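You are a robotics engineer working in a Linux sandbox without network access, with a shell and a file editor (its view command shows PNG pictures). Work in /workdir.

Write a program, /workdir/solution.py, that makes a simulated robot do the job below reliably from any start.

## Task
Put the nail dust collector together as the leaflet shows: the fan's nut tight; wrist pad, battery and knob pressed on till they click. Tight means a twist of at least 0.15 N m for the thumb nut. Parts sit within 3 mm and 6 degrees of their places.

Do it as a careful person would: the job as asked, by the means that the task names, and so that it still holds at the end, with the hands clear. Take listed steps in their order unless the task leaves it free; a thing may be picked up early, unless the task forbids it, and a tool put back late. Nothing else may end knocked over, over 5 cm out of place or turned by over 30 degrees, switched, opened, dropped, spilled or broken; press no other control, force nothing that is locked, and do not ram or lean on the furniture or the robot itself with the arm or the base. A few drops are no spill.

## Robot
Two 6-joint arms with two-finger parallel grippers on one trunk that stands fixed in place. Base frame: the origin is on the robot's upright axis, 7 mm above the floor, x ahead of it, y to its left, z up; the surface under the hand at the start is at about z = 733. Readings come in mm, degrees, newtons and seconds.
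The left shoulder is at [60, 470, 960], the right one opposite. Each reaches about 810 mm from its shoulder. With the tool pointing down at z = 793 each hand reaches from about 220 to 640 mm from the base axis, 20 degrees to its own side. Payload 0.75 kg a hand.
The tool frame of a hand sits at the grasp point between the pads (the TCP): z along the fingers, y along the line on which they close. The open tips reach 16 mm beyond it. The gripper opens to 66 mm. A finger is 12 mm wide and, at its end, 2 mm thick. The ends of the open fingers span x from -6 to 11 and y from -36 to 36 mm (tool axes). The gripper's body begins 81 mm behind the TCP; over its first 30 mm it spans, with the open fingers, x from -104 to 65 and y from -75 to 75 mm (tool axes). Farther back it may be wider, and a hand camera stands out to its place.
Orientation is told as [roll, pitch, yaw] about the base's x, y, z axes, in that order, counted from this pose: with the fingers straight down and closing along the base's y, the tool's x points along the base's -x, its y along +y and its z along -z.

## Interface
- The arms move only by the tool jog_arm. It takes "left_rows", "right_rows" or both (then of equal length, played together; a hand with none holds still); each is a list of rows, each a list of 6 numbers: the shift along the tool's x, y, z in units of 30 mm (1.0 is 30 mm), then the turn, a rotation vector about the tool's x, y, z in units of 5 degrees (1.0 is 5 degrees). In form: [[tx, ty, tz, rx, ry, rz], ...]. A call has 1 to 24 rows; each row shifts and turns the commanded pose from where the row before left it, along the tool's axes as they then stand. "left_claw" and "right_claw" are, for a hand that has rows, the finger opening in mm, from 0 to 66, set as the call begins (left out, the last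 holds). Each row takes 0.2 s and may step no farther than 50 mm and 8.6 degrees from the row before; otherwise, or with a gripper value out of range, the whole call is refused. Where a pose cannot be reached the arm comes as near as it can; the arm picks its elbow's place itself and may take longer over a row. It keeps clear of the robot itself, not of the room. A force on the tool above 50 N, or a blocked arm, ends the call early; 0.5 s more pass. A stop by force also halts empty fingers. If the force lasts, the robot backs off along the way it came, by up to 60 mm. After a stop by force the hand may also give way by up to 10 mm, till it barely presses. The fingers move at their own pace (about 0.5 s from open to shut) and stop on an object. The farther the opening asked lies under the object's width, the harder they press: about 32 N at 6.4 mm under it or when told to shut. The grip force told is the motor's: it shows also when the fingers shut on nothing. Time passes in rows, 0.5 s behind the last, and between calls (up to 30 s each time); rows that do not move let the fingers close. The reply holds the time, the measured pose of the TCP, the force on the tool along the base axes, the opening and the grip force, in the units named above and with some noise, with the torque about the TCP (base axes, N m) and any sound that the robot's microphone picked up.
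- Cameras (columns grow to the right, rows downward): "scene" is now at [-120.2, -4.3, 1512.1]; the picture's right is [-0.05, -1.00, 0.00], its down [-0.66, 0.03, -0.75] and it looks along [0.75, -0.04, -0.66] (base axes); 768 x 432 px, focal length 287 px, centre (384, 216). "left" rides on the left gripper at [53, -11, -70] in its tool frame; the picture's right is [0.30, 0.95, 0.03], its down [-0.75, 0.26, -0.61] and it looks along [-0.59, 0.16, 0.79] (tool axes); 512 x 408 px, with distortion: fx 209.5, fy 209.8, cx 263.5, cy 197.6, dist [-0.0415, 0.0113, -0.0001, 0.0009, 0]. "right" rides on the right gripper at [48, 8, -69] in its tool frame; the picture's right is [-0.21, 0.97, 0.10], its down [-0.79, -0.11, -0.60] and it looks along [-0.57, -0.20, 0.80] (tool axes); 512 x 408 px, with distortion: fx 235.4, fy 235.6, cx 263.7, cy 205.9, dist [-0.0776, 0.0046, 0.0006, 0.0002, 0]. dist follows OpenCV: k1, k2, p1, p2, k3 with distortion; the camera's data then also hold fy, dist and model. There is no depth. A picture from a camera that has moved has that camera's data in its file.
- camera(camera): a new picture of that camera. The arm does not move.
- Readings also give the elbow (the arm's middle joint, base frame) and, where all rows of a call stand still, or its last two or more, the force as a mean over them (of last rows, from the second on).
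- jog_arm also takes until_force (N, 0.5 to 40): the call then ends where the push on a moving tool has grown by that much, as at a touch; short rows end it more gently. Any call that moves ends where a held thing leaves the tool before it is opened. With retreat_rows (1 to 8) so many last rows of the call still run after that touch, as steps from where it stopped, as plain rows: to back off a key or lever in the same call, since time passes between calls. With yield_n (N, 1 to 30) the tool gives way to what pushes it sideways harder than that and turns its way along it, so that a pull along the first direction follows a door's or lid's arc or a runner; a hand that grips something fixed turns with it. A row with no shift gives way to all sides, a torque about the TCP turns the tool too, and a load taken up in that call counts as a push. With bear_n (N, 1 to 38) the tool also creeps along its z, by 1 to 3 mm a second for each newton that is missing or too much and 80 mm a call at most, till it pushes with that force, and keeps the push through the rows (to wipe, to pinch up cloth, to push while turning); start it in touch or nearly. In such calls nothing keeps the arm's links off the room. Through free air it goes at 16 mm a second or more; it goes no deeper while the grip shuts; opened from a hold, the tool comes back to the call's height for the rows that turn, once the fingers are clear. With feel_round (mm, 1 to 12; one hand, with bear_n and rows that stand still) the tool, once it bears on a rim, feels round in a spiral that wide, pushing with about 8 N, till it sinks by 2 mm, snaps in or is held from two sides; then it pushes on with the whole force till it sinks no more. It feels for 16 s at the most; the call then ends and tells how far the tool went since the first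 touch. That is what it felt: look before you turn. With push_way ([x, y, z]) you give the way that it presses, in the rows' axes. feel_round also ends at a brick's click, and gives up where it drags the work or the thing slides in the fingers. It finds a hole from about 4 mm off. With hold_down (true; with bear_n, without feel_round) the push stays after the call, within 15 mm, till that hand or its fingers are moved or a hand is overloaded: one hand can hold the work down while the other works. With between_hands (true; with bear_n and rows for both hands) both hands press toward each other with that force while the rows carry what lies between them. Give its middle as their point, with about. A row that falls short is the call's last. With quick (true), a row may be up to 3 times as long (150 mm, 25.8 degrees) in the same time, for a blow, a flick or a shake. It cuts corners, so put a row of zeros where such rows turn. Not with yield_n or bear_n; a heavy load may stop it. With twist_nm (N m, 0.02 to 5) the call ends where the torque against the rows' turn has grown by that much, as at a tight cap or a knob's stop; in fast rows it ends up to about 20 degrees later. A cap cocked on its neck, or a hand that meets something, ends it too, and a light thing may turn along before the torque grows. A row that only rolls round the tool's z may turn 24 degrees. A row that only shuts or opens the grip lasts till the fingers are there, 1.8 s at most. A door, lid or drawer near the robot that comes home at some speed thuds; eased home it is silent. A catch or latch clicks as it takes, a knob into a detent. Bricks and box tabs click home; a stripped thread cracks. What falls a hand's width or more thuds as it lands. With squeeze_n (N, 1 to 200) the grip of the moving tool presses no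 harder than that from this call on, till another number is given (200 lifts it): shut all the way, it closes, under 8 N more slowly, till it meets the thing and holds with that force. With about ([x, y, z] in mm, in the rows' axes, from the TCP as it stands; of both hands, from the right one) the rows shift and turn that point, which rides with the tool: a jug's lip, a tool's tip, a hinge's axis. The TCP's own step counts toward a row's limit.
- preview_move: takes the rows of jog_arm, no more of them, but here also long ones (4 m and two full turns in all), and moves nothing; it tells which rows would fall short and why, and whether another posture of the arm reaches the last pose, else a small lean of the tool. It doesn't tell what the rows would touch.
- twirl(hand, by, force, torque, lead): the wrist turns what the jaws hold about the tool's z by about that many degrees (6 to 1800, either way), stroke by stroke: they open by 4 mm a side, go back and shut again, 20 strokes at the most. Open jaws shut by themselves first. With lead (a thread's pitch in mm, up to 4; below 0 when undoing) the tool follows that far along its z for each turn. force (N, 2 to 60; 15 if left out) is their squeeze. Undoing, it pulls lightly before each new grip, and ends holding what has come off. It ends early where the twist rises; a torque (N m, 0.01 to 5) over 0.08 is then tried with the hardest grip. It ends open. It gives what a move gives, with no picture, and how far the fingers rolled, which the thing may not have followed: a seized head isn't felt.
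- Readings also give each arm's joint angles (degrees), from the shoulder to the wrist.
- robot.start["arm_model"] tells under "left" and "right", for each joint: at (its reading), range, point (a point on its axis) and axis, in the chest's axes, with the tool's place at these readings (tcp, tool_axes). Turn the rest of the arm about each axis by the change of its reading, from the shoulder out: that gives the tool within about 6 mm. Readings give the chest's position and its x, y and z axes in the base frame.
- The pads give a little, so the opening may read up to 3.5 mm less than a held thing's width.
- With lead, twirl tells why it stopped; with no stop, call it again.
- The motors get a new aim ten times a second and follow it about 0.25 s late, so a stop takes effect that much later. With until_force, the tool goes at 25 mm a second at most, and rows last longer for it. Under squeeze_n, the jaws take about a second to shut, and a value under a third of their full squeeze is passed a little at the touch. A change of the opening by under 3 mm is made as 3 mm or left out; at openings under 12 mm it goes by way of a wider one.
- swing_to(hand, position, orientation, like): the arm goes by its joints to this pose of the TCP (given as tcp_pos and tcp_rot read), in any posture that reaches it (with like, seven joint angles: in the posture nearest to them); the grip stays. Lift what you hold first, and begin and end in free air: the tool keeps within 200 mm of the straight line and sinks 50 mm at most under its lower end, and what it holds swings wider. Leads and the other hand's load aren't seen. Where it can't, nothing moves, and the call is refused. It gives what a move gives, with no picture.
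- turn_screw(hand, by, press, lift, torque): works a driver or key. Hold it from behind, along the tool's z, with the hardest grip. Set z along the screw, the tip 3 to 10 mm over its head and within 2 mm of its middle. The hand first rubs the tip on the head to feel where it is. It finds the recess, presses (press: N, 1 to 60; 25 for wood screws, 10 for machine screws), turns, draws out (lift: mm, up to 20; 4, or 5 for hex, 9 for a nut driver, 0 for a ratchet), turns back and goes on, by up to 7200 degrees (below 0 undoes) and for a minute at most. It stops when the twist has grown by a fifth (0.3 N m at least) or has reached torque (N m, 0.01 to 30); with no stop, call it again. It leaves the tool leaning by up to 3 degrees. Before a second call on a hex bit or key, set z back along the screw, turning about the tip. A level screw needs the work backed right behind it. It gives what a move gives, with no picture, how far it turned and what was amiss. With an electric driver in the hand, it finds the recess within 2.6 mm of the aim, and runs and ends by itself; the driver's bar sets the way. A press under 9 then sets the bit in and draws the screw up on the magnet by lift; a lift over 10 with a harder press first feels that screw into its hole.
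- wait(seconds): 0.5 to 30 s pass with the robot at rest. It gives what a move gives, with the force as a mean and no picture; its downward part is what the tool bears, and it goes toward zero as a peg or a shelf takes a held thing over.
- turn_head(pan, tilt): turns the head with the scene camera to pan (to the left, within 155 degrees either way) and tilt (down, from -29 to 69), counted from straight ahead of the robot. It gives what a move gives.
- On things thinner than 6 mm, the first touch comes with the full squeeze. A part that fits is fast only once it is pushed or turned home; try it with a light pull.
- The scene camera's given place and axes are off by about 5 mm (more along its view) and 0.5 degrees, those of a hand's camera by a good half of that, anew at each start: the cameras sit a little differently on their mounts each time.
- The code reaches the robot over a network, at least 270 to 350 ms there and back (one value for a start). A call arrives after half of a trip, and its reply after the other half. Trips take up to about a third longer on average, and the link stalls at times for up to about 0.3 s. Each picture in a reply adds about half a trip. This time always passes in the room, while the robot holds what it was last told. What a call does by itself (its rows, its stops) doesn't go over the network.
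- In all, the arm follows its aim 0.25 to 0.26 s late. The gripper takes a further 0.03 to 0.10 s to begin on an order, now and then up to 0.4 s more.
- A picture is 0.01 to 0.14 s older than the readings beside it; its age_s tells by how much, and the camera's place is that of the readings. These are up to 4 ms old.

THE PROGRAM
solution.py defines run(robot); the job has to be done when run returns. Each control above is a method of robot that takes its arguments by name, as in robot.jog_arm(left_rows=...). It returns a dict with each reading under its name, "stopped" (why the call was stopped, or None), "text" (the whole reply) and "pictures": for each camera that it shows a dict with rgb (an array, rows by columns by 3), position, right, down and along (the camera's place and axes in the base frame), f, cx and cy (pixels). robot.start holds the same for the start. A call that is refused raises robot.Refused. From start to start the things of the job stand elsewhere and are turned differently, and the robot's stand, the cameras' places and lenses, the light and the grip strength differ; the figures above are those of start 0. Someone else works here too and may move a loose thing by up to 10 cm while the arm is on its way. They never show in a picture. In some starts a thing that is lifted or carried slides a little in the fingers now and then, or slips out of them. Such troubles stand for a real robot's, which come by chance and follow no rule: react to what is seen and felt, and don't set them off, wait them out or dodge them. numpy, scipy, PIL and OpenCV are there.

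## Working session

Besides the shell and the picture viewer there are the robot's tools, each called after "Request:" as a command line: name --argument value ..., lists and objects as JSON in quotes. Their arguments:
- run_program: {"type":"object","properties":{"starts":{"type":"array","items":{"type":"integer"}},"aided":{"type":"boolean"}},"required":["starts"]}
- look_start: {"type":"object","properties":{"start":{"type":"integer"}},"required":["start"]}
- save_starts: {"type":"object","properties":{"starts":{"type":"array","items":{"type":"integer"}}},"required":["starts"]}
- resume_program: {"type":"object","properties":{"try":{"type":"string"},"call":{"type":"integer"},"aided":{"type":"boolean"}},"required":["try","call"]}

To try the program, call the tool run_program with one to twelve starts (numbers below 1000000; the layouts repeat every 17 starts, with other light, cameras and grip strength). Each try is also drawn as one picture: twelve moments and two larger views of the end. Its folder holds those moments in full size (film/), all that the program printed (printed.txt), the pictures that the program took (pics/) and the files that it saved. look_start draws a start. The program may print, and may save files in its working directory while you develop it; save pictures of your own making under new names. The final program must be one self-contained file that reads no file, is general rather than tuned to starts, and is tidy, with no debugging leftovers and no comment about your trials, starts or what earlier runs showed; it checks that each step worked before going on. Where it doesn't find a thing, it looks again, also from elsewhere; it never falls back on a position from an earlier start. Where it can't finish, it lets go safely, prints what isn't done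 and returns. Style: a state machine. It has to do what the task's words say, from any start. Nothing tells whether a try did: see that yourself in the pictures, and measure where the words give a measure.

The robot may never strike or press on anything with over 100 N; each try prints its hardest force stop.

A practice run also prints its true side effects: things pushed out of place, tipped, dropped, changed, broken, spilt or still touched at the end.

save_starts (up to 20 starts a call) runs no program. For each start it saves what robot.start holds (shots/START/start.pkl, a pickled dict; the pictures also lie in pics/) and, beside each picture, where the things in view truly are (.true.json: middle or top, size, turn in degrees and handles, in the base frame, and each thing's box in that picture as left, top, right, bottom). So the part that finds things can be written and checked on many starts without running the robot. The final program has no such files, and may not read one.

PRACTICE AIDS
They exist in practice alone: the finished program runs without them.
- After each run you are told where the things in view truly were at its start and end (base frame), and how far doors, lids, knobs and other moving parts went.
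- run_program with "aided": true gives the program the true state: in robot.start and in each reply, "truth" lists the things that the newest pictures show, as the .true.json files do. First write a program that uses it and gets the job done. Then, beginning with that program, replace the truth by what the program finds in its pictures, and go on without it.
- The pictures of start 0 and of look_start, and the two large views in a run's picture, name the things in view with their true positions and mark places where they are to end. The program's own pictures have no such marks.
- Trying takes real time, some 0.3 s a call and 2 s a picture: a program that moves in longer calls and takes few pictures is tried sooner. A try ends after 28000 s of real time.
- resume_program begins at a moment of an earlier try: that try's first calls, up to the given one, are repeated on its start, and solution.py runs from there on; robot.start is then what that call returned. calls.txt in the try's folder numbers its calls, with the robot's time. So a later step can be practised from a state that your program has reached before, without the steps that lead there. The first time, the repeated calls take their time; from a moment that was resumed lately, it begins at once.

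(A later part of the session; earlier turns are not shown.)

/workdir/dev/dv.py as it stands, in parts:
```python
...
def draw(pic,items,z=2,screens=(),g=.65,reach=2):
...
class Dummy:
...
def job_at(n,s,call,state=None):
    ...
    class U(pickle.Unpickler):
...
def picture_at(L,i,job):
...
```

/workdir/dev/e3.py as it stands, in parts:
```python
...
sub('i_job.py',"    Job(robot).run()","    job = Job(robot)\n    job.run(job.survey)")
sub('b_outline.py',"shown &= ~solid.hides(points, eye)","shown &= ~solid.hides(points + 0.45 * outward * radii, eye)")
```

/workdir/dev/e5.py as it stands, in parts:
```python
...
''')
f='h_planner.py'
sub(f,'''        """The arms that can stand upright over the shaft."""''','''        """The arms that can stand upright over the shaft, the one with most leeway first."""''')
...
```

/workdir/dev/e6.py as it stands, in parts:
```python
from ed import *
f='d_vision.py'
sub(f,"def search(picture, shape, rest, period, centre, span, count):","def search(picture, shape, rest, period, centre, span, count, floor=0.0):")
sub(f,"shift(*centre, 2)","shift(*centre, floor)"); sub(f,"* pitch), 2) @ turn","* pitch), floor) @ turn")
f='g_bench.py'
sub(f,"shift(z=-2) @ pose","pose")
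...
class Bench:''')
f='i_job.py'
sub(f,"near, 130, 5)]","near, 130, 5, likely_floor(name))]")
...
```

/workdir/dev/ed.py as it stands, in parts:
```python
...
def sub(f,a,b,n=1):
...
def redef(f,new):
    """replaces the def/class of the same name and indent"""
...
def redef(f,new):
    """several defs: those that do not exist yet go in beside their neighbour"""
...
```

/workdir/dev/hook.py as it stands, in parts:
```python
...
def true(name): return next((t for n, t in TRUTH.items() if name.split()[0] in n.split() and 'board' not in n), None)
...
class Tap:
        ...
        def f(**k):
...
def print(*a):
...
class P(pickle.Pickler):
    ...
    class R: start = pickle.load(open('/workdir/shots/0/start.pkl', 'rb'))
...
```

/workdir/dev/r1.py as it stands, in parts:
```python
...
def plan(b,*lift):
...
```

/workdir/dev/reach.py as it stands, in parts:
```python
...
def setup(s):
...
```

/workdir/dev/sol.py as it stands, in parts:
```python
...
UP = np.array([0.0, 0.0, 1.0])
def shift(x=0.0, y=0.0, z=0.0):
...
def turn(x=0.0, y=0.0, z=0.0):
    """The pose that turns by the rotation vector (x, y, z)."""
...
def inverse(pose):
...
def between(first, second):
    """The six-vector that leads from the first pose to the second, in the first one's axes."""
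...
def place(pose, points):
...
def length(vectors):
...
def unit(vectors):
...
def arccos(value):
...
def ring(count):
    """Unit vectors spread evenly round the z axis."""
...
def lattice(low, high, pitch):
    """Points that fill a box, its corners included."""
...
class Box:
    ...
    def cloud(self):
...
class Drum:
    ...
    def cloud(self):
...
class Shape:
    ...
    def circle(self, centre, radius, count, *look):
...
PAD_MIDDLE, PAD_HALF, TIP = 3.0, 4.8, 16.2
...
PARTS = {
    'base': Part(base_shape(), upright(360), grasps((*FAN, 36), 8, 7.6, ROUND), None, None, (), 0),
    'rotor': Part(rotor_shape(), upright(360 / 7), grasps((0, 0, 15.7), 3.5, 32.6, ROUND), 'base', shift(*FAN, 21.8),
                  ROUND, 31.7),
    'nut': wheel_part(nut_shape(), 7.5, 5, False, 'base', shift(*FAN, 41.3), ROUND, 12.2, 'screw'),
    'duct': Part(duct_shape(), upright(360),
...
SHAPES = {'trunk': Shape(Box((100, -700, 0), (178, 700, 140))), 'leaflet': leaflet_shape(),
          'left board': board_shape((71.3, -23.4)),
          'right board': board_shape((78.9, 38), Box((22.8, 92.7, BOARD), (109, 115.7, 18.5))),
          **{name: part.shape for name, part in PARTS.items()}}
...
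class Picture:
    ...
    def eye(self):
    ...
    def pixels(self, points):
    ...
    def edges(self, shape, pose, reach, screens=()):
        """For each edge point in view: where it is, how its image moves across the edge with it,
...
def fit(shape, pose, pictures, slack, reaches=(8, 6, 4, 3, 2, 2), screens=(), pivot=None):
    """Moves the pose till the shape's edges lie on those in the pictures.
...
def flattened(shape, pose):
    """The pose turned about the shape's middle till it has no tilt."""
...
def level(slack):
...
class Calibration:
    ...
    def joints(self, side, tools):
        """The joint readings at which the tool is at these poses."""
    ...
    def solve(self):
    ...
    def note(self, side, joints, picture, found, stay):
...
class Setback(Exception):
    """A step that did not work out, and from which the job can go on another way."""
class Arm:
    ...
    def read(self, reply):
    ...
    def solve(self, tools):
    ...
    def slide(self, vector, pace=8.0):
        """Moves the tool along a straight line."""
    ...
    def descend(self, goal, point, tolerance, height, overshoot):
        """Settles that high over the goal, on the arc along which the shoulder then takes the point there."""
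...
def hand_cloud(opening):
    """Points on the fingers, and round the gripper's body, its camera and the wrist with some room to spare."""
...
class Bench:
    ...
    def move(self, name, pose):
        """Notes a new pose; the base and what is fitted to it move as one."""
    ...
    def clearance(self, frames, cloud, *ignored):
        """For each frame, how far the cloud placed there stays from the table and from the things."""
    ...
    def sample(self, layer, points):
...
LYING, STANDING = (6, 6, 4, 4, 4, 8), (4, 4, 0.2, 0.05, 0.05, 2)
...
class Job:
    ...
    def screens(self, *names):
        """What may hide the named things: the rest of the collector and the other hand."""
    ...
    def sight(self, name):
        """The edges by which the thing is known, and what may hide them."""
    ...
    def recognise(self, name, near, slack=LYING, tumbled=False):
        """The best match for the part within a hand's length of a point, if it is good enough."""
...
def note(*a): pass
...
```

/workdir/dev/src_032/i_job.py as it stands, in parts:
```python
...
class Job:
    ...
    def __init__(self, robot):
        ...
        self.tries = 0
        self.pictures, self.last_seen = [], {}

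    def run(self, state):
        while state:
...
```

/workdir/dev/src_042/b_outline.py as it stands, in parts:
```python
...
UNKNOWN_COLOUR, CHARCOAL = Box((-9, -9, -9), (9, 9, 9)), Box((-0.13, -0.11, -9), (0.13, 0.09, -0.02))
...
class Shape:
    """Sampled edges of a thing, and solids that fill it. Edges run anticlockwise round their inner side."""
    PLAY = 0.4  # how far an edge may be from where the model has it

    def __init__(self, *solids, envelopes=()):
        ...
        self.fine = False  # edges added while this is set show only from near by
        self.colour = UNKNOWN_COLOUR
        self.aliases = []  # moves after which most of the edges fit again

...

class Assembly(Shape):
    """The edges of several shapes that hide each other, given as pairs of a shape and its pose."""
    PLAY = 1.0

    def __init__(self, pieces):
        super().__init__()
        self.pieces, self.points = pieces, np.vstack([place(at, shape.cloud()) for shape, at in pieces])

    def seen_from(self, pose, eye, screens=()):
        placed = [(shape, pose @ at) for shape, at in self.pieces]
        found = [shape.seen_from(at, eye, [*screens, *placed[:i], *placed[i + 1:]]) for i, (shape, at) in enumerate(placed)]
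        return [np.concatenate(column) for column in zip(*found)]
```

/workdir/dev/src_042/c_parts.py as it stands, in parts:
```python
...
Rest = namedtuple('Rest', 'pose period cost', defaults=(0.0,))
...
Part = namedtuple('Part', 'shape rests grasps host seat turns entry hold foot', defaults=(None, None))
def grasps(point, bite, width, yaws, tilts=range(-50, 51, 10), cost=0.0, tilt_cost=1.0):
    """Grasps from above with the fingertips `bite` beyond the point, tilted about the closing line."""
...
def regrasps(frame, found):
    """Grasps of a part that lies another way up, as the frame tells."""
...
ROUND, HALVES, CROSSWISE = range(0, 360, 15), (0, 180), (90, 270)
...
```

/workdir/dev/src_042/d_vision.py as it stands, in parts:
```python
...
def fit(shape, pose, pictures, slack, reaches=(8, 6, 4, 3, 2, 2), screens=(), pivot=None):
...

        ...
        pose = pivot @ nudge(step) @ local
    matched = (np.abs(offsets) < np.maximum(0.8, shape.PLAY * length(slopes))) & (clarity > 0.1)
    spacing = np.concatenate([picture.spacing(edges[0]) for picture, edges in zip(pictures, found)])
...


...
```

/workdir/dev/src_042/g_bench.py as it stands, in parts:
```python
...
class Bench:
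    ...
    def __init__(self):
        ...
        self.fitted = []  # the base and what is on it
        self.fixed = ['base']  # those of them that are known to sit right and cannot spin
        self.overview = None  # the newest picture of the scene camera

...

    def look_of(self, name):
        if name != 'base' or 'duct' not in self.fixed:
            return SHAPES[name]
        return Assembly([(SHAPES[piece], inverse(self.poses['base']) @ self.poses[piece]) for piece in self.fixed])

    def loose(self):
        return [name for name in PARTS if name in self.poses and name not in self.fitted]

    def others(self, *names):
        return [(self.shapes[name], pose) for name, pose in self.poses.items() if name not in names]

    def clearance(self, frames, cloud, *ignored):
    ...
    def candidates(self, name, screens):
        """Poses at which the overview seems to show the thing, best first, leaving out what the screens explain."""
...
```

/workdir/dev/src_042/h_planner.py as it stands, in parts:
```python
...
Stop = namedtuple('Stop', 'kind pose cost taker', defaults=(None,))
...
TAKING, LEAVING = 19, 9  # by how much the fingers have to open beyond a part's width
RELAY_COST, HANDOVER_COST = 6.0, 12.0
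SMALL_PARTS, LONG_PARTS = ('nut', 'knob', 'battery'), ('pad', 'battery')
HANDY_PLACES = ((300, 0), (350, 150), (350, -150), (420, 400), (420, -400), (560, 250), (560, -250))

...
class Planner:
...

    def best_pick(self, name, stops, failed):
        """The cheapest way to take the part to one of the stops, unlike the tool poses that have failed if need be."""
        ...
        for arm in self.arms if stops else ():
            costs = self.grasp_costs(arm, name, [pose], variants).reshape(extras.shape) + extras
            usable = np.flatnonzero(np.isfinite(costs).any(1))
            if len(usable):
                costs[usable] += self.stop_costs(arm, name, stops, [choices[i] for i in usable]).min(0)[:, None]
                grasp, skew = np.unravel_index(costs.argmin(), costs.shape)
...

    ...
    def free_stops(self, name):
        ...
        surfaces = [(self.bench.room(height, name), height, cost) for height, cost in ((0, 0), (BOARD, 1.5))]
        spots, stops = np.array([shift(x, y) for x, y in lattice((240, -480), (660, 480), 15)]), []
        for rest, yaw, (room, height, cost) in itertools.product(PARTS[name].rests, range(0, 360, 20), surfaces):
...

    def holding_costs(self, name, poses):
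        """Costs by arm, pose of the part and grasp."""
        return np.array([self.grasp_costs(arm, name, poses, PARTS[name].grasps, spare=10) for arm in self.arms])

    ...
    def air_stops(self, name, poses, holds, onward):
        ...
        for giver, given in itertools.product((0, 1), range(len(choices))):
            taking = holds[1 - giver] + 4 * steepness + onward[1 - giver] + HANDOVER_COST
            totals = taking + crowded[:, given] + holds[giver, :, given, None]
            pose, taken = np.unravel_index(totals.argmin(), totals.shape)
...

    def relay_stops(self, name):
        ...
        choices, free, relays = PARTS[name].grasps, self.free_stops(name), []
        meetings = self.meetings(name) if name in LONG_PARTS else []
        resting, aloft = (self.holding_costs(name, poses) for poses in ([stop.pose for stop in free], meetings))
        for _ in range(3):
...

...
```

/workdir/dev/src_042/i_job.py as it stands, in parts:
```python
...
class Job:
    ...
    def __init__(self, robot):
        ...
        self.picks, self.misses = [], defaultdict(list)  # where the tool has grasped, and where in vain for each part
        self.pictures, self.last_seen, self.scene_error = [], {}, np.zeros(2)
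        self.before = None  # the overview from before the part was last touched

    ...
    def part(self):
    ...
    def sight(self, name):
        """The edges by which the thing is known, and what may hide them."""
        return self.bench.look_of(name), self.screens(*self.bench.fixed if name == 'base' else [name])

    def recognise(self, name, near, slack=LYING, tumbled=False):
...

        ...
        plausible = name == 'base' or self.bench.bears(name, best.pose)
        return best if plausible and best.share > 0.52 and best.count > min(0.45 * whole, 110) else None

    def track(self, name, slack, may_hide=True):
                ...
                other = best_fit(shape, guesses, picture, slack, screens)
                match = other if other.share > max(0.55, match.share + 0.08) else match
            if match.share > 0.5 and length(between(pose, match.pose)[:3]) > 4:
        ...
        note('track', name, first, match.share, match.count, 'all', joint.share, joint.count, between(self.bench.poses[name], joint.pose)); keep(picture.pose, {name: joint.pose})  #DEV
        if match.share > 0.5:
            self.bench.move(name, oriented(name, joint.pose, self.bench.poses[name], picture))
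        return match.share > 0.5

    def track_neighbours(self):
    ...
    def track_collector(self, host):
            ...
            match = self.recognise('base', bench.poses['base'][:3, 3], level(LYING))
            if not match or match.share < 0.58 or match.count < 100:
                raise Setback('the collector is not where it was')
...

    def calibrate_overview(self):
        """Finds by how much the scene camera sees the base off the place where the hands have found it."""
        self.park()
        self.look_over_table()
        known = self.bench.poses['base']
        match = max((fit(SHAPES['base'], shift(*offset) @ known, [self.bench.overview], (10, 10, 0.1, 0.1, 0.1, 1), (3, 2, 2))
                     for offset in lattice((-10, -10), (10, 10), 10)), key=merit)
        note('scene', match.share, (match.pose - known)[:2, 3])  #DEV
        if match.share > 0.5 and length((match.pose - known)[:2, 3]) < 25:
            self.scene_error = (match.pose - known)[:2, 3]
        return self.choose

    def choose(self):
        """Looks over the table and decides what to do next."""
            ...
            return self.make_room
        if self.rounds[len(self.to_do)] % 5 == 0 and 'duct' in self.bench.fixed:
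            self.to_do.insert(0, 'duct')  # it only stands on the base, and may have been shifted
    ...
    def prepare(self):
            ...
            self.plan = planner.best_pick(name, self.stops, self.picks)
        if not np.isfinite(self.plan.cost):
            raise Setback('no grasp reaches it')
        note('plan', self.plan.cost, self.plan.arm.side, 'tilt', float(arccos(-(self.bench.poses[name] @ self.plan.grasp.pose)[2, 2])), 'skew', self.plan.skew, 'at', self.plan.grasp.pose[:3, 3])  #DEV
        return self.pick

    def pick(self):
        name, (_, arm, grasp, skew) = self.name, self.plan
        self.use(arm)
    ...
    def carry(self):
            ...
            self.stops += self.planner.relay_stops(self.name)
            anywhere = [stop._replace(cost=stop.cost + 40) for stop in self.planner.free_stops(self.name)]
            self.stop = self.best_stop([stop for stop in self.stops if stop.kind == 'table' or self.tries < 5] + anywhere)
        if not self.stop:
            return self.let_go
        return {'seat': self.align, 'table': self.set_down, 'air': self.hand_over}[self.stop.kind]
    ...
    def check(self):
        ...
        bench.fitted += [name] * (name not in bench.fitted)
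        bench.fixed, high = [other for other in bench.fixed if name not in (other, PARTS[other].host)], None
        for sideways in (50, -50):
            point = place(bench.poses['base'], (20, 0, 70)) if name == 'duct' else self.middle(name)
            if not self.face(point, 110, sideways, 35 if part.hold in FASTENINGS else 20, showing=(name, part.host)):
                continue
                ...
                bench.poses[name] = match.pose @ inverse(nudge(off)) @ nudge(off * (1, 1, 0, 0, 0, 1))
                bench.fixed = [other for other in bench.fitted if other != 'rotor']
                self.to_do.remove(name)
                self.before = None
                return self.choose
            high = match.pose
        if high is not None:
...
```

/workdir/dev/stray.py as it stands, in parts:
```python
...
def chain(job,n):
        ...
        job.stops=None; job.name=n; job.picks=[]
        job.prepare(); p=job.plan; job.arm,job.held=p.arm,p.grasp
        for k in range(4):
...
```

```bash
cd /workdir/dev && cat > p.py <<'E'
from ed import *
sub('h_planner.py',"HANDY_PLACES = ((300, 0), (350, 150), (350, -150), (420, 400), (420, -400), (560, 250), (560, -250))",
 "HANDY_PLACES = {(x, side * y) for x, y in ((300, 0), (290, 80), (480, 0), (370, 150), (420, 400), (560, 250)) for side in (-1, 1)}")
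sub('h_planner.py',"lattice((240, -480), (660, 480), 15)]), []","lattice((270, -480), (660, 480), 15)]), []")
sub('h_planner.py',"def best_pick(self, name, stops, failed):","def best_pick(self, name, stops, failed, spare=5):")
sub('h_planner.py',"costs = self.grasp_costs(arm, name, [pose], variants).reshape(extras.shape) + extras","costs = self.grasp_costs(arm, name, [pose], variants, spare).reshape(extras.shape) + extras")
sub('h_planner.py',"self.stop_costs(arm, name, stops, [choices[i] for i in usable]).min(0)[:, None]","self.stop_costs(arm, name, stops, [choices[i] for i in usable], spare).min(0)[:, None]")
sub('h_planner.py','''    def holding_costs(self, name, poses):
''','''    def makeshift_stops(self, name):
        """Any free places on the table, also with the part let go while it still leans; it then falls flat."""
        shape, stops = SHAPES[name], []
        for stop, lean in itertools.product(self.free_stops(name), np.vstack([np.zeros(3), ring(4) * 20])):
            middle = shift(*shape.middle(stop.pose))
            pose = middle @ turn(*lean) @ inverse(middle) @ stop.pose
            lift = place(stop.pose, shape.cloud())[:, 2].min() - place(pose, shape.cloud())[:, 2].min()
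            stops.append(Stop('table', shift(z=lift) @ pose, stop.cost + 40 + length(lean) / 4 + length(pose[:2, 3]) / 50))
        return stops

    def shifts(self, name):
        """Ways along which the part could slide to where more grasps reach it, the best first."""
        shape, pose = SHAPES[name], self.bench.poses[name]
        ways, flat = np.vstack([ring(24) * distance for distance in (35, 70, 120)]), flattened(shape, pose)
        sunk = place(pose, shape.cloud())[:, 2].min() - place(flat, shape.cloud())[:, 2].min()
        ends = np.array([shift(*way[:2], sunk) @ flat for way in ways])
        gaps = np.array([self.bench.clearance(np.array([shift(*way * share) @ pose for way in ways]), shape.cloud(), name)
                         for share in np.linspace(0, 1, 7)])
        worths = np.isfinite(self.holding_costs(name, ends)).mean((0, 2)) / (100 + length(ways))
        worths *= (gaps.min(0) > min(gaps[0, 0], 2) - 2) & (self.bench.sample(self.bench.beyond, ends[:, :3, 3]) < 85)
        return [ways[i] for i in np.argsort(-worths) if worths[i] > 0]

    def shover(self, name):
        """The arm, the tool's first pose and the way along which the shut fingertips can push the part into the open."""
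        shape, pose = SHAPES[name], self.bench.poses[name]
        tilts = np.vstack([np.zeros(3), ring(8) * 18, ring(12) * 35, ring(16) * 50])
        stances = np.array([turn(*tilt) @ turn(z=yaw) @ turn(y=180) @ shift(-PAD_MIDDLE, 0, -TIP)
                            for tilt in tilts for yaw in range(0, 360, 30)])
        for way in self.shifts(name):
            lead = unit(way) * (14 - ((place(pose, shape.cloud()) - shape.middle(pose)) @ unit(way)).min())
            tools = shift(*shape.middle(pose) - lead - UP) @ stances
            tracks = np.array([shift(*(lead + way) * share) @ tools for share in (0.3, 0.65, 1)])
            costs = np.array([self.tool_costs(arm, tools, hand_cloud(0), spare=2)
                              + self.tool_costs(arm, tracks, hand_cloud(0), name, spare=2).max(0) for arm in self.arms])
            if np.isfinite(costs.min()):
                arm, tool = np.unravel_index(costs.argmin(), costs.shape)
                return self.arms[arm], tools[tool], lead + way
        raise Setback('no hand reaches it')

    def holding_costs(self, name, poses):
''')
sub('i_job.py',"""        if not np.isfinite(self.plan.cost):
            raise Setback('no grasp reaches it')
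""","""        if not np.isfinite(self.plan.cost):
            self.stops += planner.makeshift_stops(name) if straight else []
            self.plan = planner.best_pick(name, self.stops, self.picks, spare=1.5)
        if not np.isfinite(self.plan.cost):
            return self.shove
""")
sub('i_job.py','''    def pick(self):
''','''    def shove(self):
        """Pushes a part that no grasp reaches into the open."""
        arm, start, way = self.planner.shover(self.name)
        note('shove', arm.side, way, float(arccos(-start[2, 2])), true(self.name))  #DEV
        self.use(arm)
        self.travel(arm.solve(shift(z=45) @ start), 0)
        arm.descend(start, place(start, (PAD_MIDDLE, 0, TIP)), (2.5, 2, 3, 10), 6, 0)
        arm.slide(way, 4)
        self.last_seen[self.name] = shift(*way) @ self.bench.poses[self.name]
        self.bench.move(self.name, self.last_seen[self.name])
        arm.slide(45 * UP - 10 * unit(way))
        return self.choose

    def pick(self):
''')
sub('i_job.py',"""            anywhere = [stop._replace(cost=stop.cost + 40) for stop in self.planner.free_stops(self.name)]
            self.stop = self.best_stop([stop for stop in self.stops if stop.kind == 'table' or self.tries < 5] + anywhere)
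""","""            self.stop = self.best_stop([stop for stop in self.stops if stop.kind == 'table' or self.tries < 5]
                                       + self.planner.makeshift_stops(self.name))
""")
E
python p.py && python build.py && python - <<'E'
s=open('stray.py').read()
s=s.replace("        job.prepare(); p=job.plan;","        if job.prepare()==job.shove:\n            a,T,w=job.planner.shover(n); b.move(n,ground(b,n,shift(*w-unit(w)*(length(w)-max(d for d in (35,70,120) if d<length(w)-14)))@flattened(SHAPES[n],b.poses[n]))); out.append('P'); continue\n        p=job.plan;")
open('stray.py','w').write(s)
E
cat > stray2.py <<'E'
from stray import *
for s,n,kind,T,poses,fitted in pickle.load(open(f'stray{sys.argv[1]}.pkl','rb')):
    job=setup(s); job.bench.poses=dict(poses); job.bench.fitted=fitted; job.bench.poses[n]=T; t=time.time()
    try: r=chain(job,n)
    except Setback as e: r='FAIL'
    print(s,n,kind,SHAPES[n].middle(T).round(),'base',between(np.eye(4),poses['base'])[[0,1,5]].round(),'leaf',poses['leaflet'][:2,3].round(),r,len(job.planner.shifts(n)) if r=='FAIL' else '',round(time.time()-t),flush=True)
E
bash all.sh stray2.py; cat > q6.py <<'E'
from stray import *
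J=job_at(43,102,516,'prepare'); print(chain(J,'knob'))
J=job_at(43,103,9999); b=J.bench; b.move('base',shift(346,-13)@turn(z=-79))
for n in ('grille','pad','battery','knob','yellow filter'): b.fitted.remove(n); del b.poses[n]
n='yellow filter'; R=turn(*np.cross(UP,(-.98,-.19,0))*50)@turn(z=101); b.poses[n]=shift(237,26,45)@shift(*-SHAPES[n].middle(R))@R; print(gap(b,n,b.poses[n])); print(chain(J,n))
E
python q6.py
```

```text
3 knob near [470. -65.   9.] base [349. -62.  -1.] leaf [683. -21.] Ptts  46
4 nut any [460. 476.  19.] base [327.   9.  97.] leaf [815.  33.] FAIL 0 16
4 knob near [239. -84.   9.] base [327.   9.  97.] leaf [815.  33.] FAIL 8 32
5 knob near [ 255. -283.   13.] base [ 347. -164.   15.] leaf [ 755. -212.] FAIL 2 23
6 nut near [ 355. -195.   13.] base [ 449. -122.  -86.] leaf [ 779. -131.] ts  19
7 battery near [ 489. -103.   19.] base [ 365. -103.  108.] leaf [786. -95.] FAIL 4 18
9 nut any [642. 360.  13.] base [ 371.   96. -118.] leaf [698. 118.] FAIL 0 18
10 knob near [599. -79.  13.] base [501. -66.  86.] leaf [800.  62.] FAIL 0 20
11 pad near [611. -73.  13.] base [ 438.  -80. -174.] leaf [829. -49.] FAIL 1 20
11 battery near [579. -85.  19.] base [ 438.  -80. -174.] leaf [829. -49.] FAIL 0 17
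11 knob near [567. -82.   9.] base [ 438.  -80. -174.] leaf [829. -49.] FAIL 5 24
14 nut near [250. -97.  13.] base [ 357. -100.  -69.] leaf [ 737. -162.] FAIL 0 20
14 knob near [435. -37.  13.] base [ 357. -100.  -69.] leaf [ 737. -162.] FAIL 13 23
15 nut near [222. -36.  13.] base [ 349.  -52. -173.] leaf [723. -34.] FAIL 5 19
16 teal filter any [595. 110.  13.] base [419. -74. 175.] leaf [ 760. -105.] LOOP  10
16 yellow filter any [573. 292.  13.] base [419. -74. 175.] leaf [ 760. -105.] LOOP  10
16 yellow filter near [577.  36.  13.] base [419. -74. 175.] leaf [ 760. -105.] LOOP  10
ts
-12.2208921285754
ts
```

```bash
cd /workdir/dev && cat > p.py <<'E'
from ed import *
redef('c_parts.py','''
def wheel_part(shape, height, bite, has_back, *seating):
    """The nut or the knob. Grasps from which the camera looks along its axis cost more, as its tilt does not show then."""
    top = shape.cloud()[:, 2].max()
    side, back = shift(-top / 2, 0, 13.3) @ turn(y=90), shift(z=top) @ turn(y=180)
    rests, rim = [Rest(np.eye(4), 0), Rest(side, 360, 3)], ((0, 0, height), bite, 26.7, ROUND)
    choices = grasps(*rim, range(-60, 1, 10)) + grasps(*rim, range(15, 61, 15), 2)
    for roll, (width, yaws) in itertools.product(range(0, 360, 20), ((top, CROSSWISE), (26.7, HALVES))):
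        choices += regrasps(side @ turn(z=roll), grasps((0, 0, 13.3), 5, width, yaws, (0,), 1))
    if has_back:
        rests.append(Rest(back, 0, 3))
        choices += regrasps(back, grasps(*rim, (-55, -40, 40, 55), tilt_cost=0))
    return Part(shape, rests, choices, *seating)
''')
E
python p.py && python build.py && bash all.sh stray2.py; cat > q7.py <<'E'
from dv import *
sol.note=lambda *a: print(*a); sol.keep=lambda *a:None
L=load(43,105)
def at(i,st=None):
    J=job_at(43,105,i,st); J.bench.shapes.update(SHAPES); o=[x[2] for x in L[:i] if 'left_tcp_pos' in x[2]][-1]; J.arm.read(o); J.pictures=[picture_at(L,i,J)]; return J
out=[]
for i in (614,618):
    J=at(i,'check'); J.bench.fixed=[n for n in J.bench.fixed if n!=J.name]; sh,scr=J.sight('base'); P=shift(377.1,-63.9)@turn(z=-25.3)
    for sl in (STANDING,level(LYING),LYING):
        m=fit(sh,P,J.pictures,sl,(8,6,4,3,2,2),scr); print(i,m.share,m.count,between(P,m.pose))
    m=fit(sh,P,J.pictures,STANDING,(8,6,4,3,2,2),scr); out.append(draw(J.pictures[0],[(sh,m.pose)],3)[:800,200:1200])
sheet(out,2,'a.png',None,(750,600))
E
python q7.py
```

```text
3 knob near [470. -65.   9.] base [349. -62.  -1.] leaf [683. -21.] Ptts  51
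4 nut any [460. 476.  19.] base [327.   9.  97.] leaf [815.  33.] FAIL 0 20
4 knob near [239. -84.   9.] base [327.   9.  97.] leaf [815.  33.] FAIL 8 35
5 knob near [ 255. -283.   13.] base [ 347. -164.   15.] leaf [ 755. -212.] ts  23
6 nut near [ 355. -195.   13.] base [ 449. -122.  -86.] leaf [ 779. -131.] ts  20
7 battery near [ 489. -103.   19.] base [ 365. -103.  108.] leaf [786. -95.] FAIL 4 18
9 nut any [642. 360.  13.] base [ 371.   96. -118.] leaf [698. 118.] FAIL 1 21
10 knob near [599. -79.  13.] base [501. -66.  86.] leaf [800.  62.] FAIL 0 21
11 pad near [611. -73.  13.] base [ 438.  -80. -174.] leaf [829. -49.] FAIL 1 20
11 battery near [579. -85.  19.] base [ 438.  -80. -174.] leaf [829. -49.] FAIL 0 17
11 knob near [567. -82.   9.] base [ 438.  -80. -174.] leaf [829. -49.] FAIL 5 26
14 nut near [250. -97.  13.] base [ 357. -100.  -69.] leaf [ 737. -162.] ts  22
14 knob near [435. -37.  13.] base [ 357. -100.  -69.] leaf [ 737. -162.] tts  43
15 nut near [222. -36.  13.] base [ 349.  -52. -173.] leaf [723. -34.] FAIL 5 22
16 teal filter any [595. 110.  13.] base [419. -74. 175.] leaf [ 760. -105.] LOOP  10
16 yellow filter any [573. 292.  13.] base [419. -74. 175.] leaf [ 760. -105.] LOOP  10
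16 yellow filter near [577.  36.  13.] base [419. -74. 175.] leaf [ 760. -105.] LOOP  10
614 0.6218589126252563 578 [ 1.94 -0.74 -0.09 -0.   -0.02  0.16]
614 0.6207631953131284 579 [ 2.01 -0.59 -0.23 -0.   -0.16  0.17]
614 0.6255957873573924 556 [ 2.37 -0.38  0.18 -0.99 -0.48  0.39]
618 0.4623968003091901 461 [-0.05 -0.05  0.04  0.   -0.01  0.04]
618 0.46615815790907317 460 [-0.    0.02  0.37  0.02 -0.03  0.01]
618 0.4922424112136639 452 [ 0.67 -0.07 -0.36  0.27 -0.55  0.27]
```

View /workdir/pics/a.png

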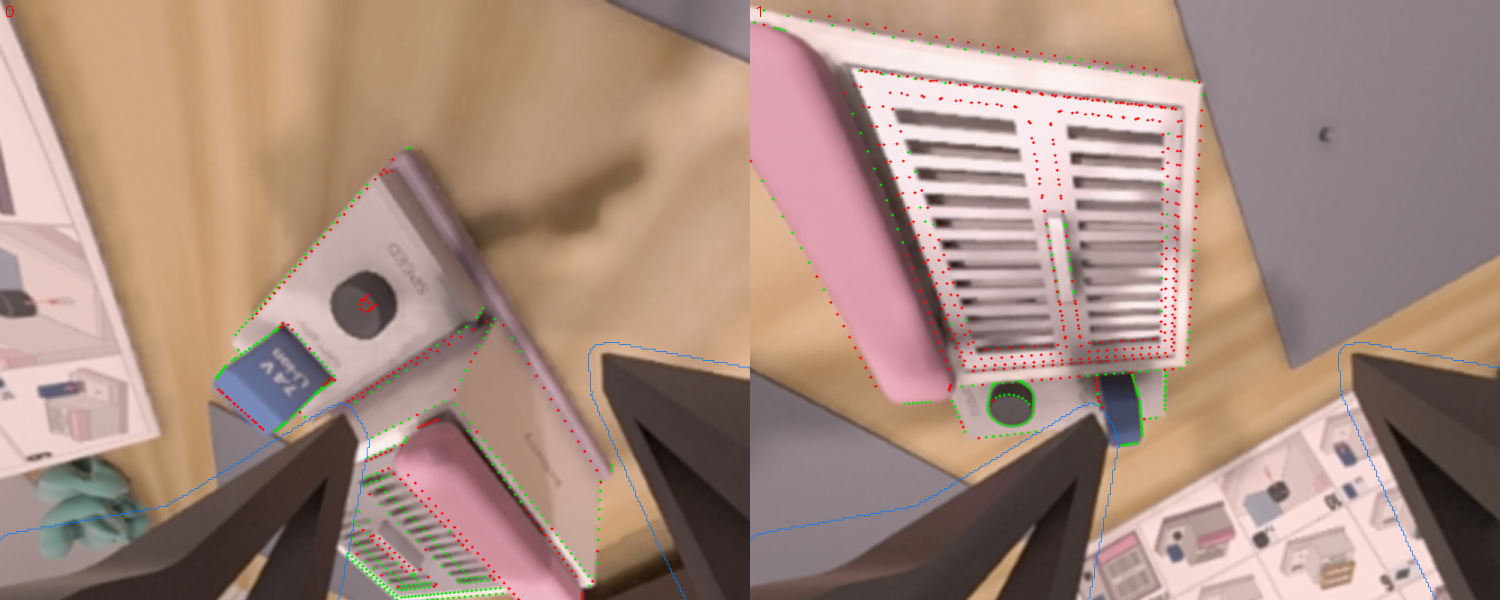

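```bash
cd /workdir/dev && cat >> q7.py <<'E'
for i in (614,618):
    J=at(i,'check'); J.bench.fitted+=[J.name]*(J.name not in J.bench.fitted); J.bench.fixed=[n for n in J.bench.fixed if n!=J.name]; J.bench.move('base',shift(377.1,-63.9)@turn(z=-25.3)); sh,scr=J.sight('base'); P=J.bench.poses['base']
    m=fit(sh,P,J.pictures,STANDING,(8,6,4,3,2,2),scr); print('moved first',m.share,m.count); J.bench.move('base',m.pose)
    for n in J.bench.fixed:
        p,s,o,c=J.pictures[0].edges(SHAPES[n],J.bench.poses[n],2,J.screens(n)); print('  ',n,len(p),np.mean((abs(o)<np.maximum(.8,length(s)))&(c>.1)).round(2) if len(p) else '',end='')
    print()
E
python q7.py | tail -4
```

```text
moved first 0.6297736360817514 564
   base 111 0.57   nut 0    duct 121 0.78   teal filter 0    yellow filter 0    grille 181 0.73   pad 66 0.33   battery 86 0.7
moved first 0.5681179986140729 405
   base 65 0.6   nut 0    duct 123 0.44   teal filter 26 0.08   yellow filter 26 0.35   pad 66 0.73   battery 47 0.85   knob 52 0.98
```

```bash
cd /workdir/dev && cat > p.py <<'E'
from ed import *
redef('b_outline.py','''
class Assembly(Shape):
    """The edges of several pieces that hide each other, and that covers hide; each is a pair of a shape and its pose."""

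    def __init__(self, pieces, covers):
        super().__init__()
        self.pieces, self.covers = pieces, covers
        self.points = np.vstack([place(at, shape.cloud()) for shape, at in pieces + covers])
        self.play = 1.0 if len(pieces) > 1 else self.play

    def seen_from(self, pose, eye, screens=()):
        placed = [(shape, pose @ at) for shape, at in self.pieces + self.covers]
        found = [shape.seen_from(at, eye, [*screens, *placed[:i], *placed[i + 1:]])
                 for i, (shape, at) in enumerate(placed[:len(self.pieces)])]
        return [np.concatenate(column) for column in zip(*found)]
''')
sub('b_outline.py',"    PLAY = 0.4  # how far an edge may be from where the model has it\n","")
sub('b_outline.py',"        self.colour = UNKNOWN_COLOUR\n","        self.play = 0.4  # how far an edge may be from where the model has it\n        self.colour = UNKNOWN_COLOUR\n")
sub('d_vision.py',"shape.PLAY","shape.play")
sub('g_bench.py',"""        self.fixed = ['base']  # those of them that are known to sit right and cannot spin
""","""        self.checked = ['base']  # those of them that are known to sit right
""")
redef('g_bench.py','''
    def look_of(self, name):
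        """The shape by which a thing is known; for the base, that is the firm parts of the collector."""
        if name != 'base' or len(self.fitted) < 2:
            return SHAPES[name]
        pieces, covers = [], []
        for piece in self.fitted:
            firm = piece in self.checked and (piece in ('base', 'duct') or PARTS[piece].hold == 'click')
            (pieces if firm else covers).append((SHAPES[piece], inverse(self.poses['base']) @ self.poses[piece]))
        return Assembly(pieces, covers)
''')
redef('g_bench.py','''
    def collector_matches(self):
        """Matches for the collector in the overview; the first is that at its known place."""
        return [fit(self.look_of('base'), pose, [self.overview], (8, 8, 0.1, 0.1, 0.1, 3), (4, 3, 2, 2))
                for pose in [self.poses['base']] + self.candidates('base', self.others(*self.fitted))[:3]]

    def follow_collector(self):
        """Moves the collector if the overview shows it clearly better somewhere else."""
        matches = self.collector_matches()
        best = max(matches, key=lambda match: match.share)
        note('follow', [round(m.share, 2) for m in matches], between(self.poses['base'], best.pose))  #DEV
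        if best.share > max(0.55, matches[0].share + 0.08) and length(between(self.poses['base'], best.pose)) > 15:
            self.move('base', best.pose)
''')
redef('i_job.py','''
    def calibrate_overview(self):
        """Finds by how much the scene camera sees the collector off the place where a hand has just found it."""
        self.park()
        self.look_over_table()
        known, match = self.bench.poses['base'], max(self.bench.collector_matches(), key=lambda match: match.share)
        error = self.scene_error + (match.pose - known)[:2, 3]
        note('scene', match.share, error, between(known, match.pose)[5])  #DEV
        if match.share > 0.55 and length(error) < 45 and abs(between(known, match.pose)[5]) < 4:
            self.scene_errors.append(error)
            self.scene_error = np.median(self.scene_errors, 0)
        return self.choose
''')
sub('i_job.py',"""        self.pictures, self.last_seen, self.scene_error = [], {}, np.zeros(2)
""","""        self.pictures, self.last_seen = [], {}
        self.scene_errors, self.scene_error = [], np.zeros(2)
""")
sub('i_job.py',"self.screens(*self.bench.fixed if name == 'base' else [name])","self.screens(*self.bench.fitted if name == 'base' else [name])")
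sub('i_job.py',"'duct' in self.bench.fixed:","'duct' in self.bench.checked:")
sub('i_job.py',"bench.fixed, high = [other for other in bench.fixed if","bench.checked, high = [other for other in bench.checked if")
sub('i_job.py',"""                bench.fixed = [other for other in bench.fitted if other != 'rotor']
                self.to_do.remove(name)
                self.before = None
                return self.choose
""","""                bench.checked, self.before = list(bench.fitted), None
                self.to_do.remove(name)
                return self.calibrate_overview
""")
sub('i_job.py',"""        for sideways in (50, -50):
            point = place(bench.poses['base'], (20, 0, 70)) if name == 'duct' else self.middle(name)
            if not self.face(point, 110, sideways,""","""        distance, first = 110 + 25 * (self.setbacks[name] % 3), 50 * (-1) ** self.setbacks[name]
        for sideways in (first, -first):
            point = place(bench.poses['base'], (20, 0, 70)) if name == 'duct' else self.middle(name)
            if not self.face(point, distance, sideways,""")
sub('i_job.py',"if not match or match.share < 0.58 or match.count < 100:","if not match or match.share < (0.58 if match.count > 100 else 0.75):")
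sub('i_job.py',"best.count > min(0.45 * whole, 110) else None","best.count > min(0.45 * whole, 60 if name == 'base' else 110) else None")
E
python p.py && python build.py && grep -n "fixed" ../src/*.py; cat > q7.py <<'E'
from dv import *
sol.note=lambda *a: print(*a); sol.keep=lambda *a:None
def at(n,s,i,st=None):
    L=load(n,s); J=job_at(n,s,i,st); J.bench.shapes.update(SHAPES); J.bench.checked=list(J.bench.fitted); J.scene_errors=[]; o=[x[2] for x in L[:i] if 'left_tcp_pos' in x[2]][-1]; J.arm.read(o); J.pictures=[picture_at(L,i,J)]; return J
for n,s,i in ((43,105,614),(43,105,618),(43,102,510)):
    J=at(n,s,i,'check'); b=J.bench; b.fitted+=[J.name]*(J.name not in b.fitted); b.checked=[x for x in b.checked if x!=J.name]; J.track_collector(J.part.host)
J=at(43,105,240,'align'); J.measure_hold(); J.track_collector('base')
for n,s,i in ((43,105,35),(41,99,32),(43,102,34)):
    J=at(n,s,i,'calibrate_overview'); J.bench.overview=J.pictures[0]; J.park=J.look_over_table=lambda:None; J.calibrate_overview()
E
python q7.py
```

```text
track base 0.5494105214627496 0.5779447176584533 383 all 0.5773521393325987 383 [-0.61 -1.53  0.18  0.02 -0.05 -0.5 ]
  host base 0.5165061180069404 111 [ 0.26  0.3   0.02 -0.   -0.   -0.02]
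track base 0.15553928655977162 0.15290782706788938 372 all 0.14239007216491678 372 [-1.75  0.41 -0.02 -0.   -0.   -0.09]
recognise base 0.5787683857113401 353 391 [377.16 -63.9   -0.2   -0.02  -0.06 -25.26] moved 26.325401068392804 FalseTraceback (most recent call last):
  File "/workdir/dev/q7.py", line 6, in <module>
    J=at(n,s,i,'check'); b=J.bench; b.fitted+=[J.name]*(J.name not in b.fitted); b.checked=[x for x in b.checked if x!=J.name]; J.track_collector(J.part.host)
                                                                                                                                ~~~~~~~~~~~~~~~~~^^^^^^^^^^^^^
  File "/workdir/dev/sol.py", line 1887, in track_collector
    raise Setback('the collector is not where it was')
sol.Setback: the collector is not where it was
```

```bash
cd /workdir/dev && cat > st2.py <<'E'
import glob,sys,numpy as np
from collections import Counter
T=[];R=[]
for r in sys.argv[1:]:
  for d in glob.glob(f'/workdir/runs/{int(r):03d}_*/notes.txt'):
    for l in open(d):
        w=l.split()
        if w[1:3]==['track','base'] and w[3]!='hidden': T.append((float(w[4]),int(w[5]),d.split('/')[-2],w[0]))
        if w[1:3]==['recognise','base'] and int(w[0])>40: R.append((float(w[3]),int(w[4]),d.split('/')[-2],w[0]))
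for X in T,R:
    print(sorted(Counter(round(int(t[0]*20)/20,2) for t in X).items())); print([t for t in sorted(X) if .3<t[0]<.6])
E
python st2.py 38 39 40 41
```

```text
[(0.0, 1), (0.05, 2), (0.1, 1), (0.35, 1), (0.4, 4), (0.45, 16), (0.5, 27), (0.55, 14), (0.6, 50), (0.65, 58), (0.7, 92), (0.75, 112), (0.8, 174), (0.85, 216), (0.9, 215), (0.95, 127), (1.0, 36)]
[(0.39, 286, '038_start56', '361'), (0.41, 545, '038_start60', '526'), (0.42, 331, '038_start56', '509'), (0.44, 315, '038_start58', '555'), (0.44, 315, '038_start60', '589'), (0.45, 318, '038_start56', '512'), (0.45, 332, '038_start56', '545'), (0.45, 349, '038_start56', '523'), (0.45, 516, '038_start60', '627'), (0.45, 539, '041_start99', '559'), (0.46, 347, '038_start56', '534'), (0.46, 408, '038_start56', '373'), (0.47, 476, '038_start60', '620'), (0.48, 213, '040_start90', '52'), (0.48, 234, '041_start100', '724'), (0.48, 308, '038_start53', '526'), (0.48, 381, '038_start53', '545'), (0.48, 409, '038_start56', '367'), (0.49, 308, '038_start53', '537'), (0.49, 327, '038_start53', '461'), (0.49, 467, '041_start100', '678'), (0.5, 179, '041_start79', '162'), (0.5, 518, '038_start60', '634'), (0.51, 299, '038_start60', '599'), (0.51, 306, '038_start53', '549'), (0.51, 324, '038_start53', '523'), (0.51, 345, '038_start53', '458'), (0.51, 361, '038_start56', '520'), (0.52, 198, '041_start96', '122'), (0.52, 334, '038_start53', '577'), (0.52, 358, '038_start52', '556'), (0.52, 566, '039_start82', '522'), (0.53, 278, '038_start52', '381'), (0.53, 280, '038_start52', '481'), (0.53, 362, '038_start56', '531'), (0.53, 365, '038_start53', '362'), (0.53, 432, '038_start64', '609'), (0.54, 138, '041_start98', '172'), (0.54, 254, '041_start100', '659'), (0.54, 269, '038_start60', '403'), (0.54, 270, '038_start58', '399'),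 (0.54, 281, '038_start58', '382'), (0.54, 318, '038_start58', '581'), (0.54, 318, '038_start64', '637'), (0.54, 328, '038_start64', '632'), (0.54, 336, '039_start68', '661'), (0.54, 344, '038_start60', '449'), (0.54, 450, '040_start93', '561'), (0.56, 304, '038_start64', '494'), (0.56, 354, '038_start60', '586'), (0.56, 372, '038_start64', '491'), (0.56, 395, '038_start60', '534'), (0.57, 304, '038_start60', '499'), (0.57, 455, '038_start58', '537'), (0.58, 83, '038_start60', '388'), (0.58, 112, '039_start83', '608'), (0.58, 325, '038_start53', '326'), (0.59, 176, '041_start89', '261'), (0.59, 238, '041_start79', '456'), (0.59, 277, '041_start100', '567'), (0.59, 377, '040_start93', '582'), (0.59, 408, '038_start53', '573')]
[(0.0, 1), (0.2, 1), (0.3, 1), (0.4, 1), (0.45, 4), (0.5, 4), (0.55, 6), (0.6, 4), (0.65, 2), (0.7, 2), (0.8, 2), (0.85, 2), (0.9, 2), (0.95, 3), (1.0, 1)]
[(0.31, 321, '038_start60', '589'), (0.4, 308, '038_start53', '537'), (0.47, 308, '038_start53', '526'), (0.48, 52, '041_start99', '223'), (0.48, 516, '038_start60', '627'), (0.49, 477, '038_start60', '620'), (0.5, 518, '038_start60', '634'), (0.51, 316, '038_start56', '512'), (0.52, 68, '041_start99', '231'), (0.53, 343, '038_start56', '523'), (0.55, 337, '038_start56', '534'), (0.57, 246, '038_start56', '361'), (0.57, 390, '038_start56', '367'), (0.57, 545, '038_start60', '526'), (0.59, 319, '038_start58', '555'), (0.59, 466, '041_start100', '678')]
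```

```bash
cd /workdir/dev && cat >> dv.py <<'E'
def at(n,s,i,st=None):
    L=load(n,s); J=job_at(n,s,i,st); J.bench.shapes.update(SHAPES); b=J.bench
    for x in b.shapes.values(): x.play=.4
    if not hasattr(b,'checked'): b.checked=list(b.fitted); J.scene_errors=[]
    if L[i][1]['camera']!='scene': J.arm=[a for a in J.arms if a.side==L[i][1]['camera']][0]
    o=[x[2] for x in L[:i] if 'left_tcp_pos' in x[2]][-1]; J.arm.read(o); J.pictures=[picture_at(L,i,J)]
    if st=='check': b.fitted+=[J.name]*(J.name not in b.fitted); b.checked=[x for x in b.checked if x!=J.name]
    return J
def draw2(pic,sh,T,scr=(),z=3):
    im=cv2.resize(gam(np.clip(pic.rgb,0,255),.8),None,fx=z,fy=z,interpolation=cv2.INTER_CUBIC)
    P,S,off,cl=pic.edges(sh,T,2,scr); U=pic.pixels(P)
    for a,s,o,c in zip(U,S,off,cl): cv2.circle(im,tuple((((a+.5)*z-.5)*16).astype(int)),30,(0,0,255) if c<=.1 else (0,230,0) if abs(o)<max(.8,sh.play*length(s)) else (255,0,0),-1,cv2.LINE_AA,4)
    lo=np.maximum(U.min(0)-15,0)*z; hi=(U.max(0)+15)*z; w=(hi-lo).max(); im=cv2.copyMakeBorder(im,0,2000,0,2000,0)
    return im[int(lo[1]):int(lo[1]+w),int(lo[0]):int(lo[0]+w)]
E
cat > q7.py <<'E'
from dv import *
sol.note=lambda *a: None; sol.keep=lambda *a:None
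out=[]
for n,s,i in ((43,105,614),(43,105,618),(43,102,510),(41,100,678),(41,99,559),(40,90,52)):
    J=at(n,s,i,'check' if i>60 else None); sh,scr=J.sight('base'); m=J.recognise('base',J.bench.poses['base'][:3,3],level(LYING)); P=m.pose if m else J.bench.poses['base']
    m=fit(sh,P,J.pictures,STANDING,(8,6,4,3,2,2),scr); f=fit(sh,P,J.pictures,LYING,(10,8,6,4,3,2,2),scr); print(round(m.share,2),m.count,round(f.share,2),between(m.pose,f.pose), J.arm.joints.round())
    out.append(draw2(J.pictures[0],sh,m.pose,scr))
sheet(out,3,'a.png',None,(520,520))
E
python q7.py
```

```text
0.63 384 0.68 [ 0.14  0.46  0.07 -0.93 -0.18 -0.13] [ 45.  14. 109.   1.  44. -89.]
0.58 353 0.71 [ 0.93 -0.32 -0.93  0.08 -0.7   0.3 ] [55. 27. 73.  1. 62. 59.]
0.61 289 0.68 [-0.89 -0.26 -0.52 -0.23  0.7  -0.02] [-53.  19.  95.   2.  53.  10.]
0.78 277 0.77 [-0.34  0.06  0.13  0.12  0.3  -0.06] [ 58.   8. 112.  -7.  44.  12.]
0.6 391 0.63 [ 0.11 -1.67  0.75 -0.53 -0.31 -0.13] [ 44.   5. 121.   6.  39. -91.]
0.87 255 0.86 [ 0.05 -0.11 -0.05 -0.12 -0.05 -0.02] [-70.  42.  70. -11.  29.  16.]
```

View /workdir/pics/a.png

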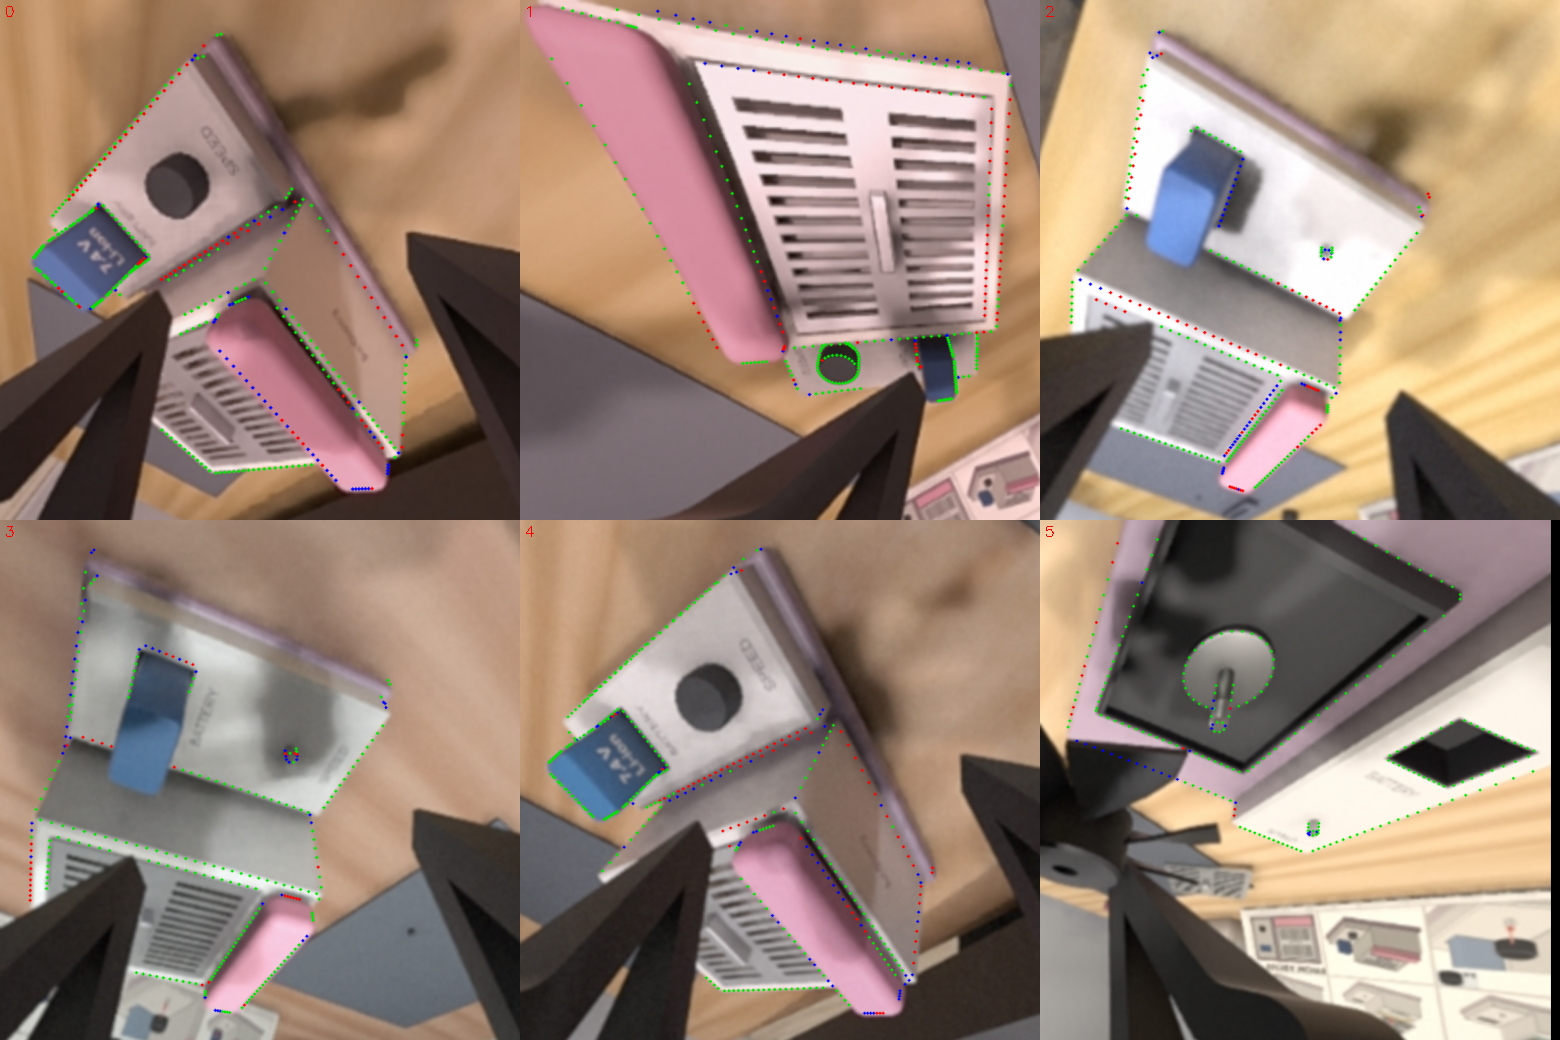

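```bash
cd /workdir/dev && cat > p.py <<'E'
from ed import *
sub('i_job.py',"if not match or match.share < (0.58 if match.count > 100 else 0.75):","if not match or match.share < 0.38 + 2.3 / math.sqrt(match.count):")
sub('i_job.py',"other.share > max(0.55, match.share + 0.08)","other.share > max(0.52, match.share + 0.08)")
sub('i_job.py',"""        if match.share > 0.5:
            self.bench.move(name, oriented(name, joint.pose, self.bench.poses[name], picture))
        return match.share > 0.5
""","""        found = match.share > min(0.5, 0.33 + 1.7 / math.sqrt(match.count + 1) if name == 'base' else 1)
        if found:
            self.bench.move(name, oriented(name, joint.pose, self.bench.poses[name], picture))
        return found
""")
sub('h_planner.py',"        meetings = self.meetings(name) if name in LONG_PARTS else []\n","        meetings = self.meetings(name) if name in HANDOVER_COSTS else []\n")
sub('h_planner.py',"onward[1 - giver] + HANDOVER_COST\n","onward[1 - giver] + HANDOVER_COSTS[name]\n")
sub('h_planner.py',"""RELAY_COST, HANDOVER_COST = 6.0, 12.0
SMALL_PARTS, LONG_PARTS = ('nut', 'knob', 'battery'), ('pad', 'battery')
""","""RELAY_COST, HANDOVER_COSTS = 6.0, {'pad': 12.0, 'battery': 12.0, 'teal filter': 30.0, 'yellow filter': 30.0}
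SMALL_PARTS = ('nut', 'knob', 'battery')
""")
E
python p.py && python build.py hook.py && grep -n "LONG_PARTS" ../src/*.py; python stray2.py 9 | tail -3; cd .. && python -c "import solution" && echo ok
```

```text
16 teal filter any [595. 110.  13.] base [419. -74. 175.] leaf [ 760. -105.] ats  15
16 yellow filter any [573. 292.  13.] base [419. -74. 175.] leaf [ 760. -105.] ats  15
16 yellow filter near [577.  36.  13.] base [419. -74. 175.] leaf [ 760. -105.] ats  14
ok
```

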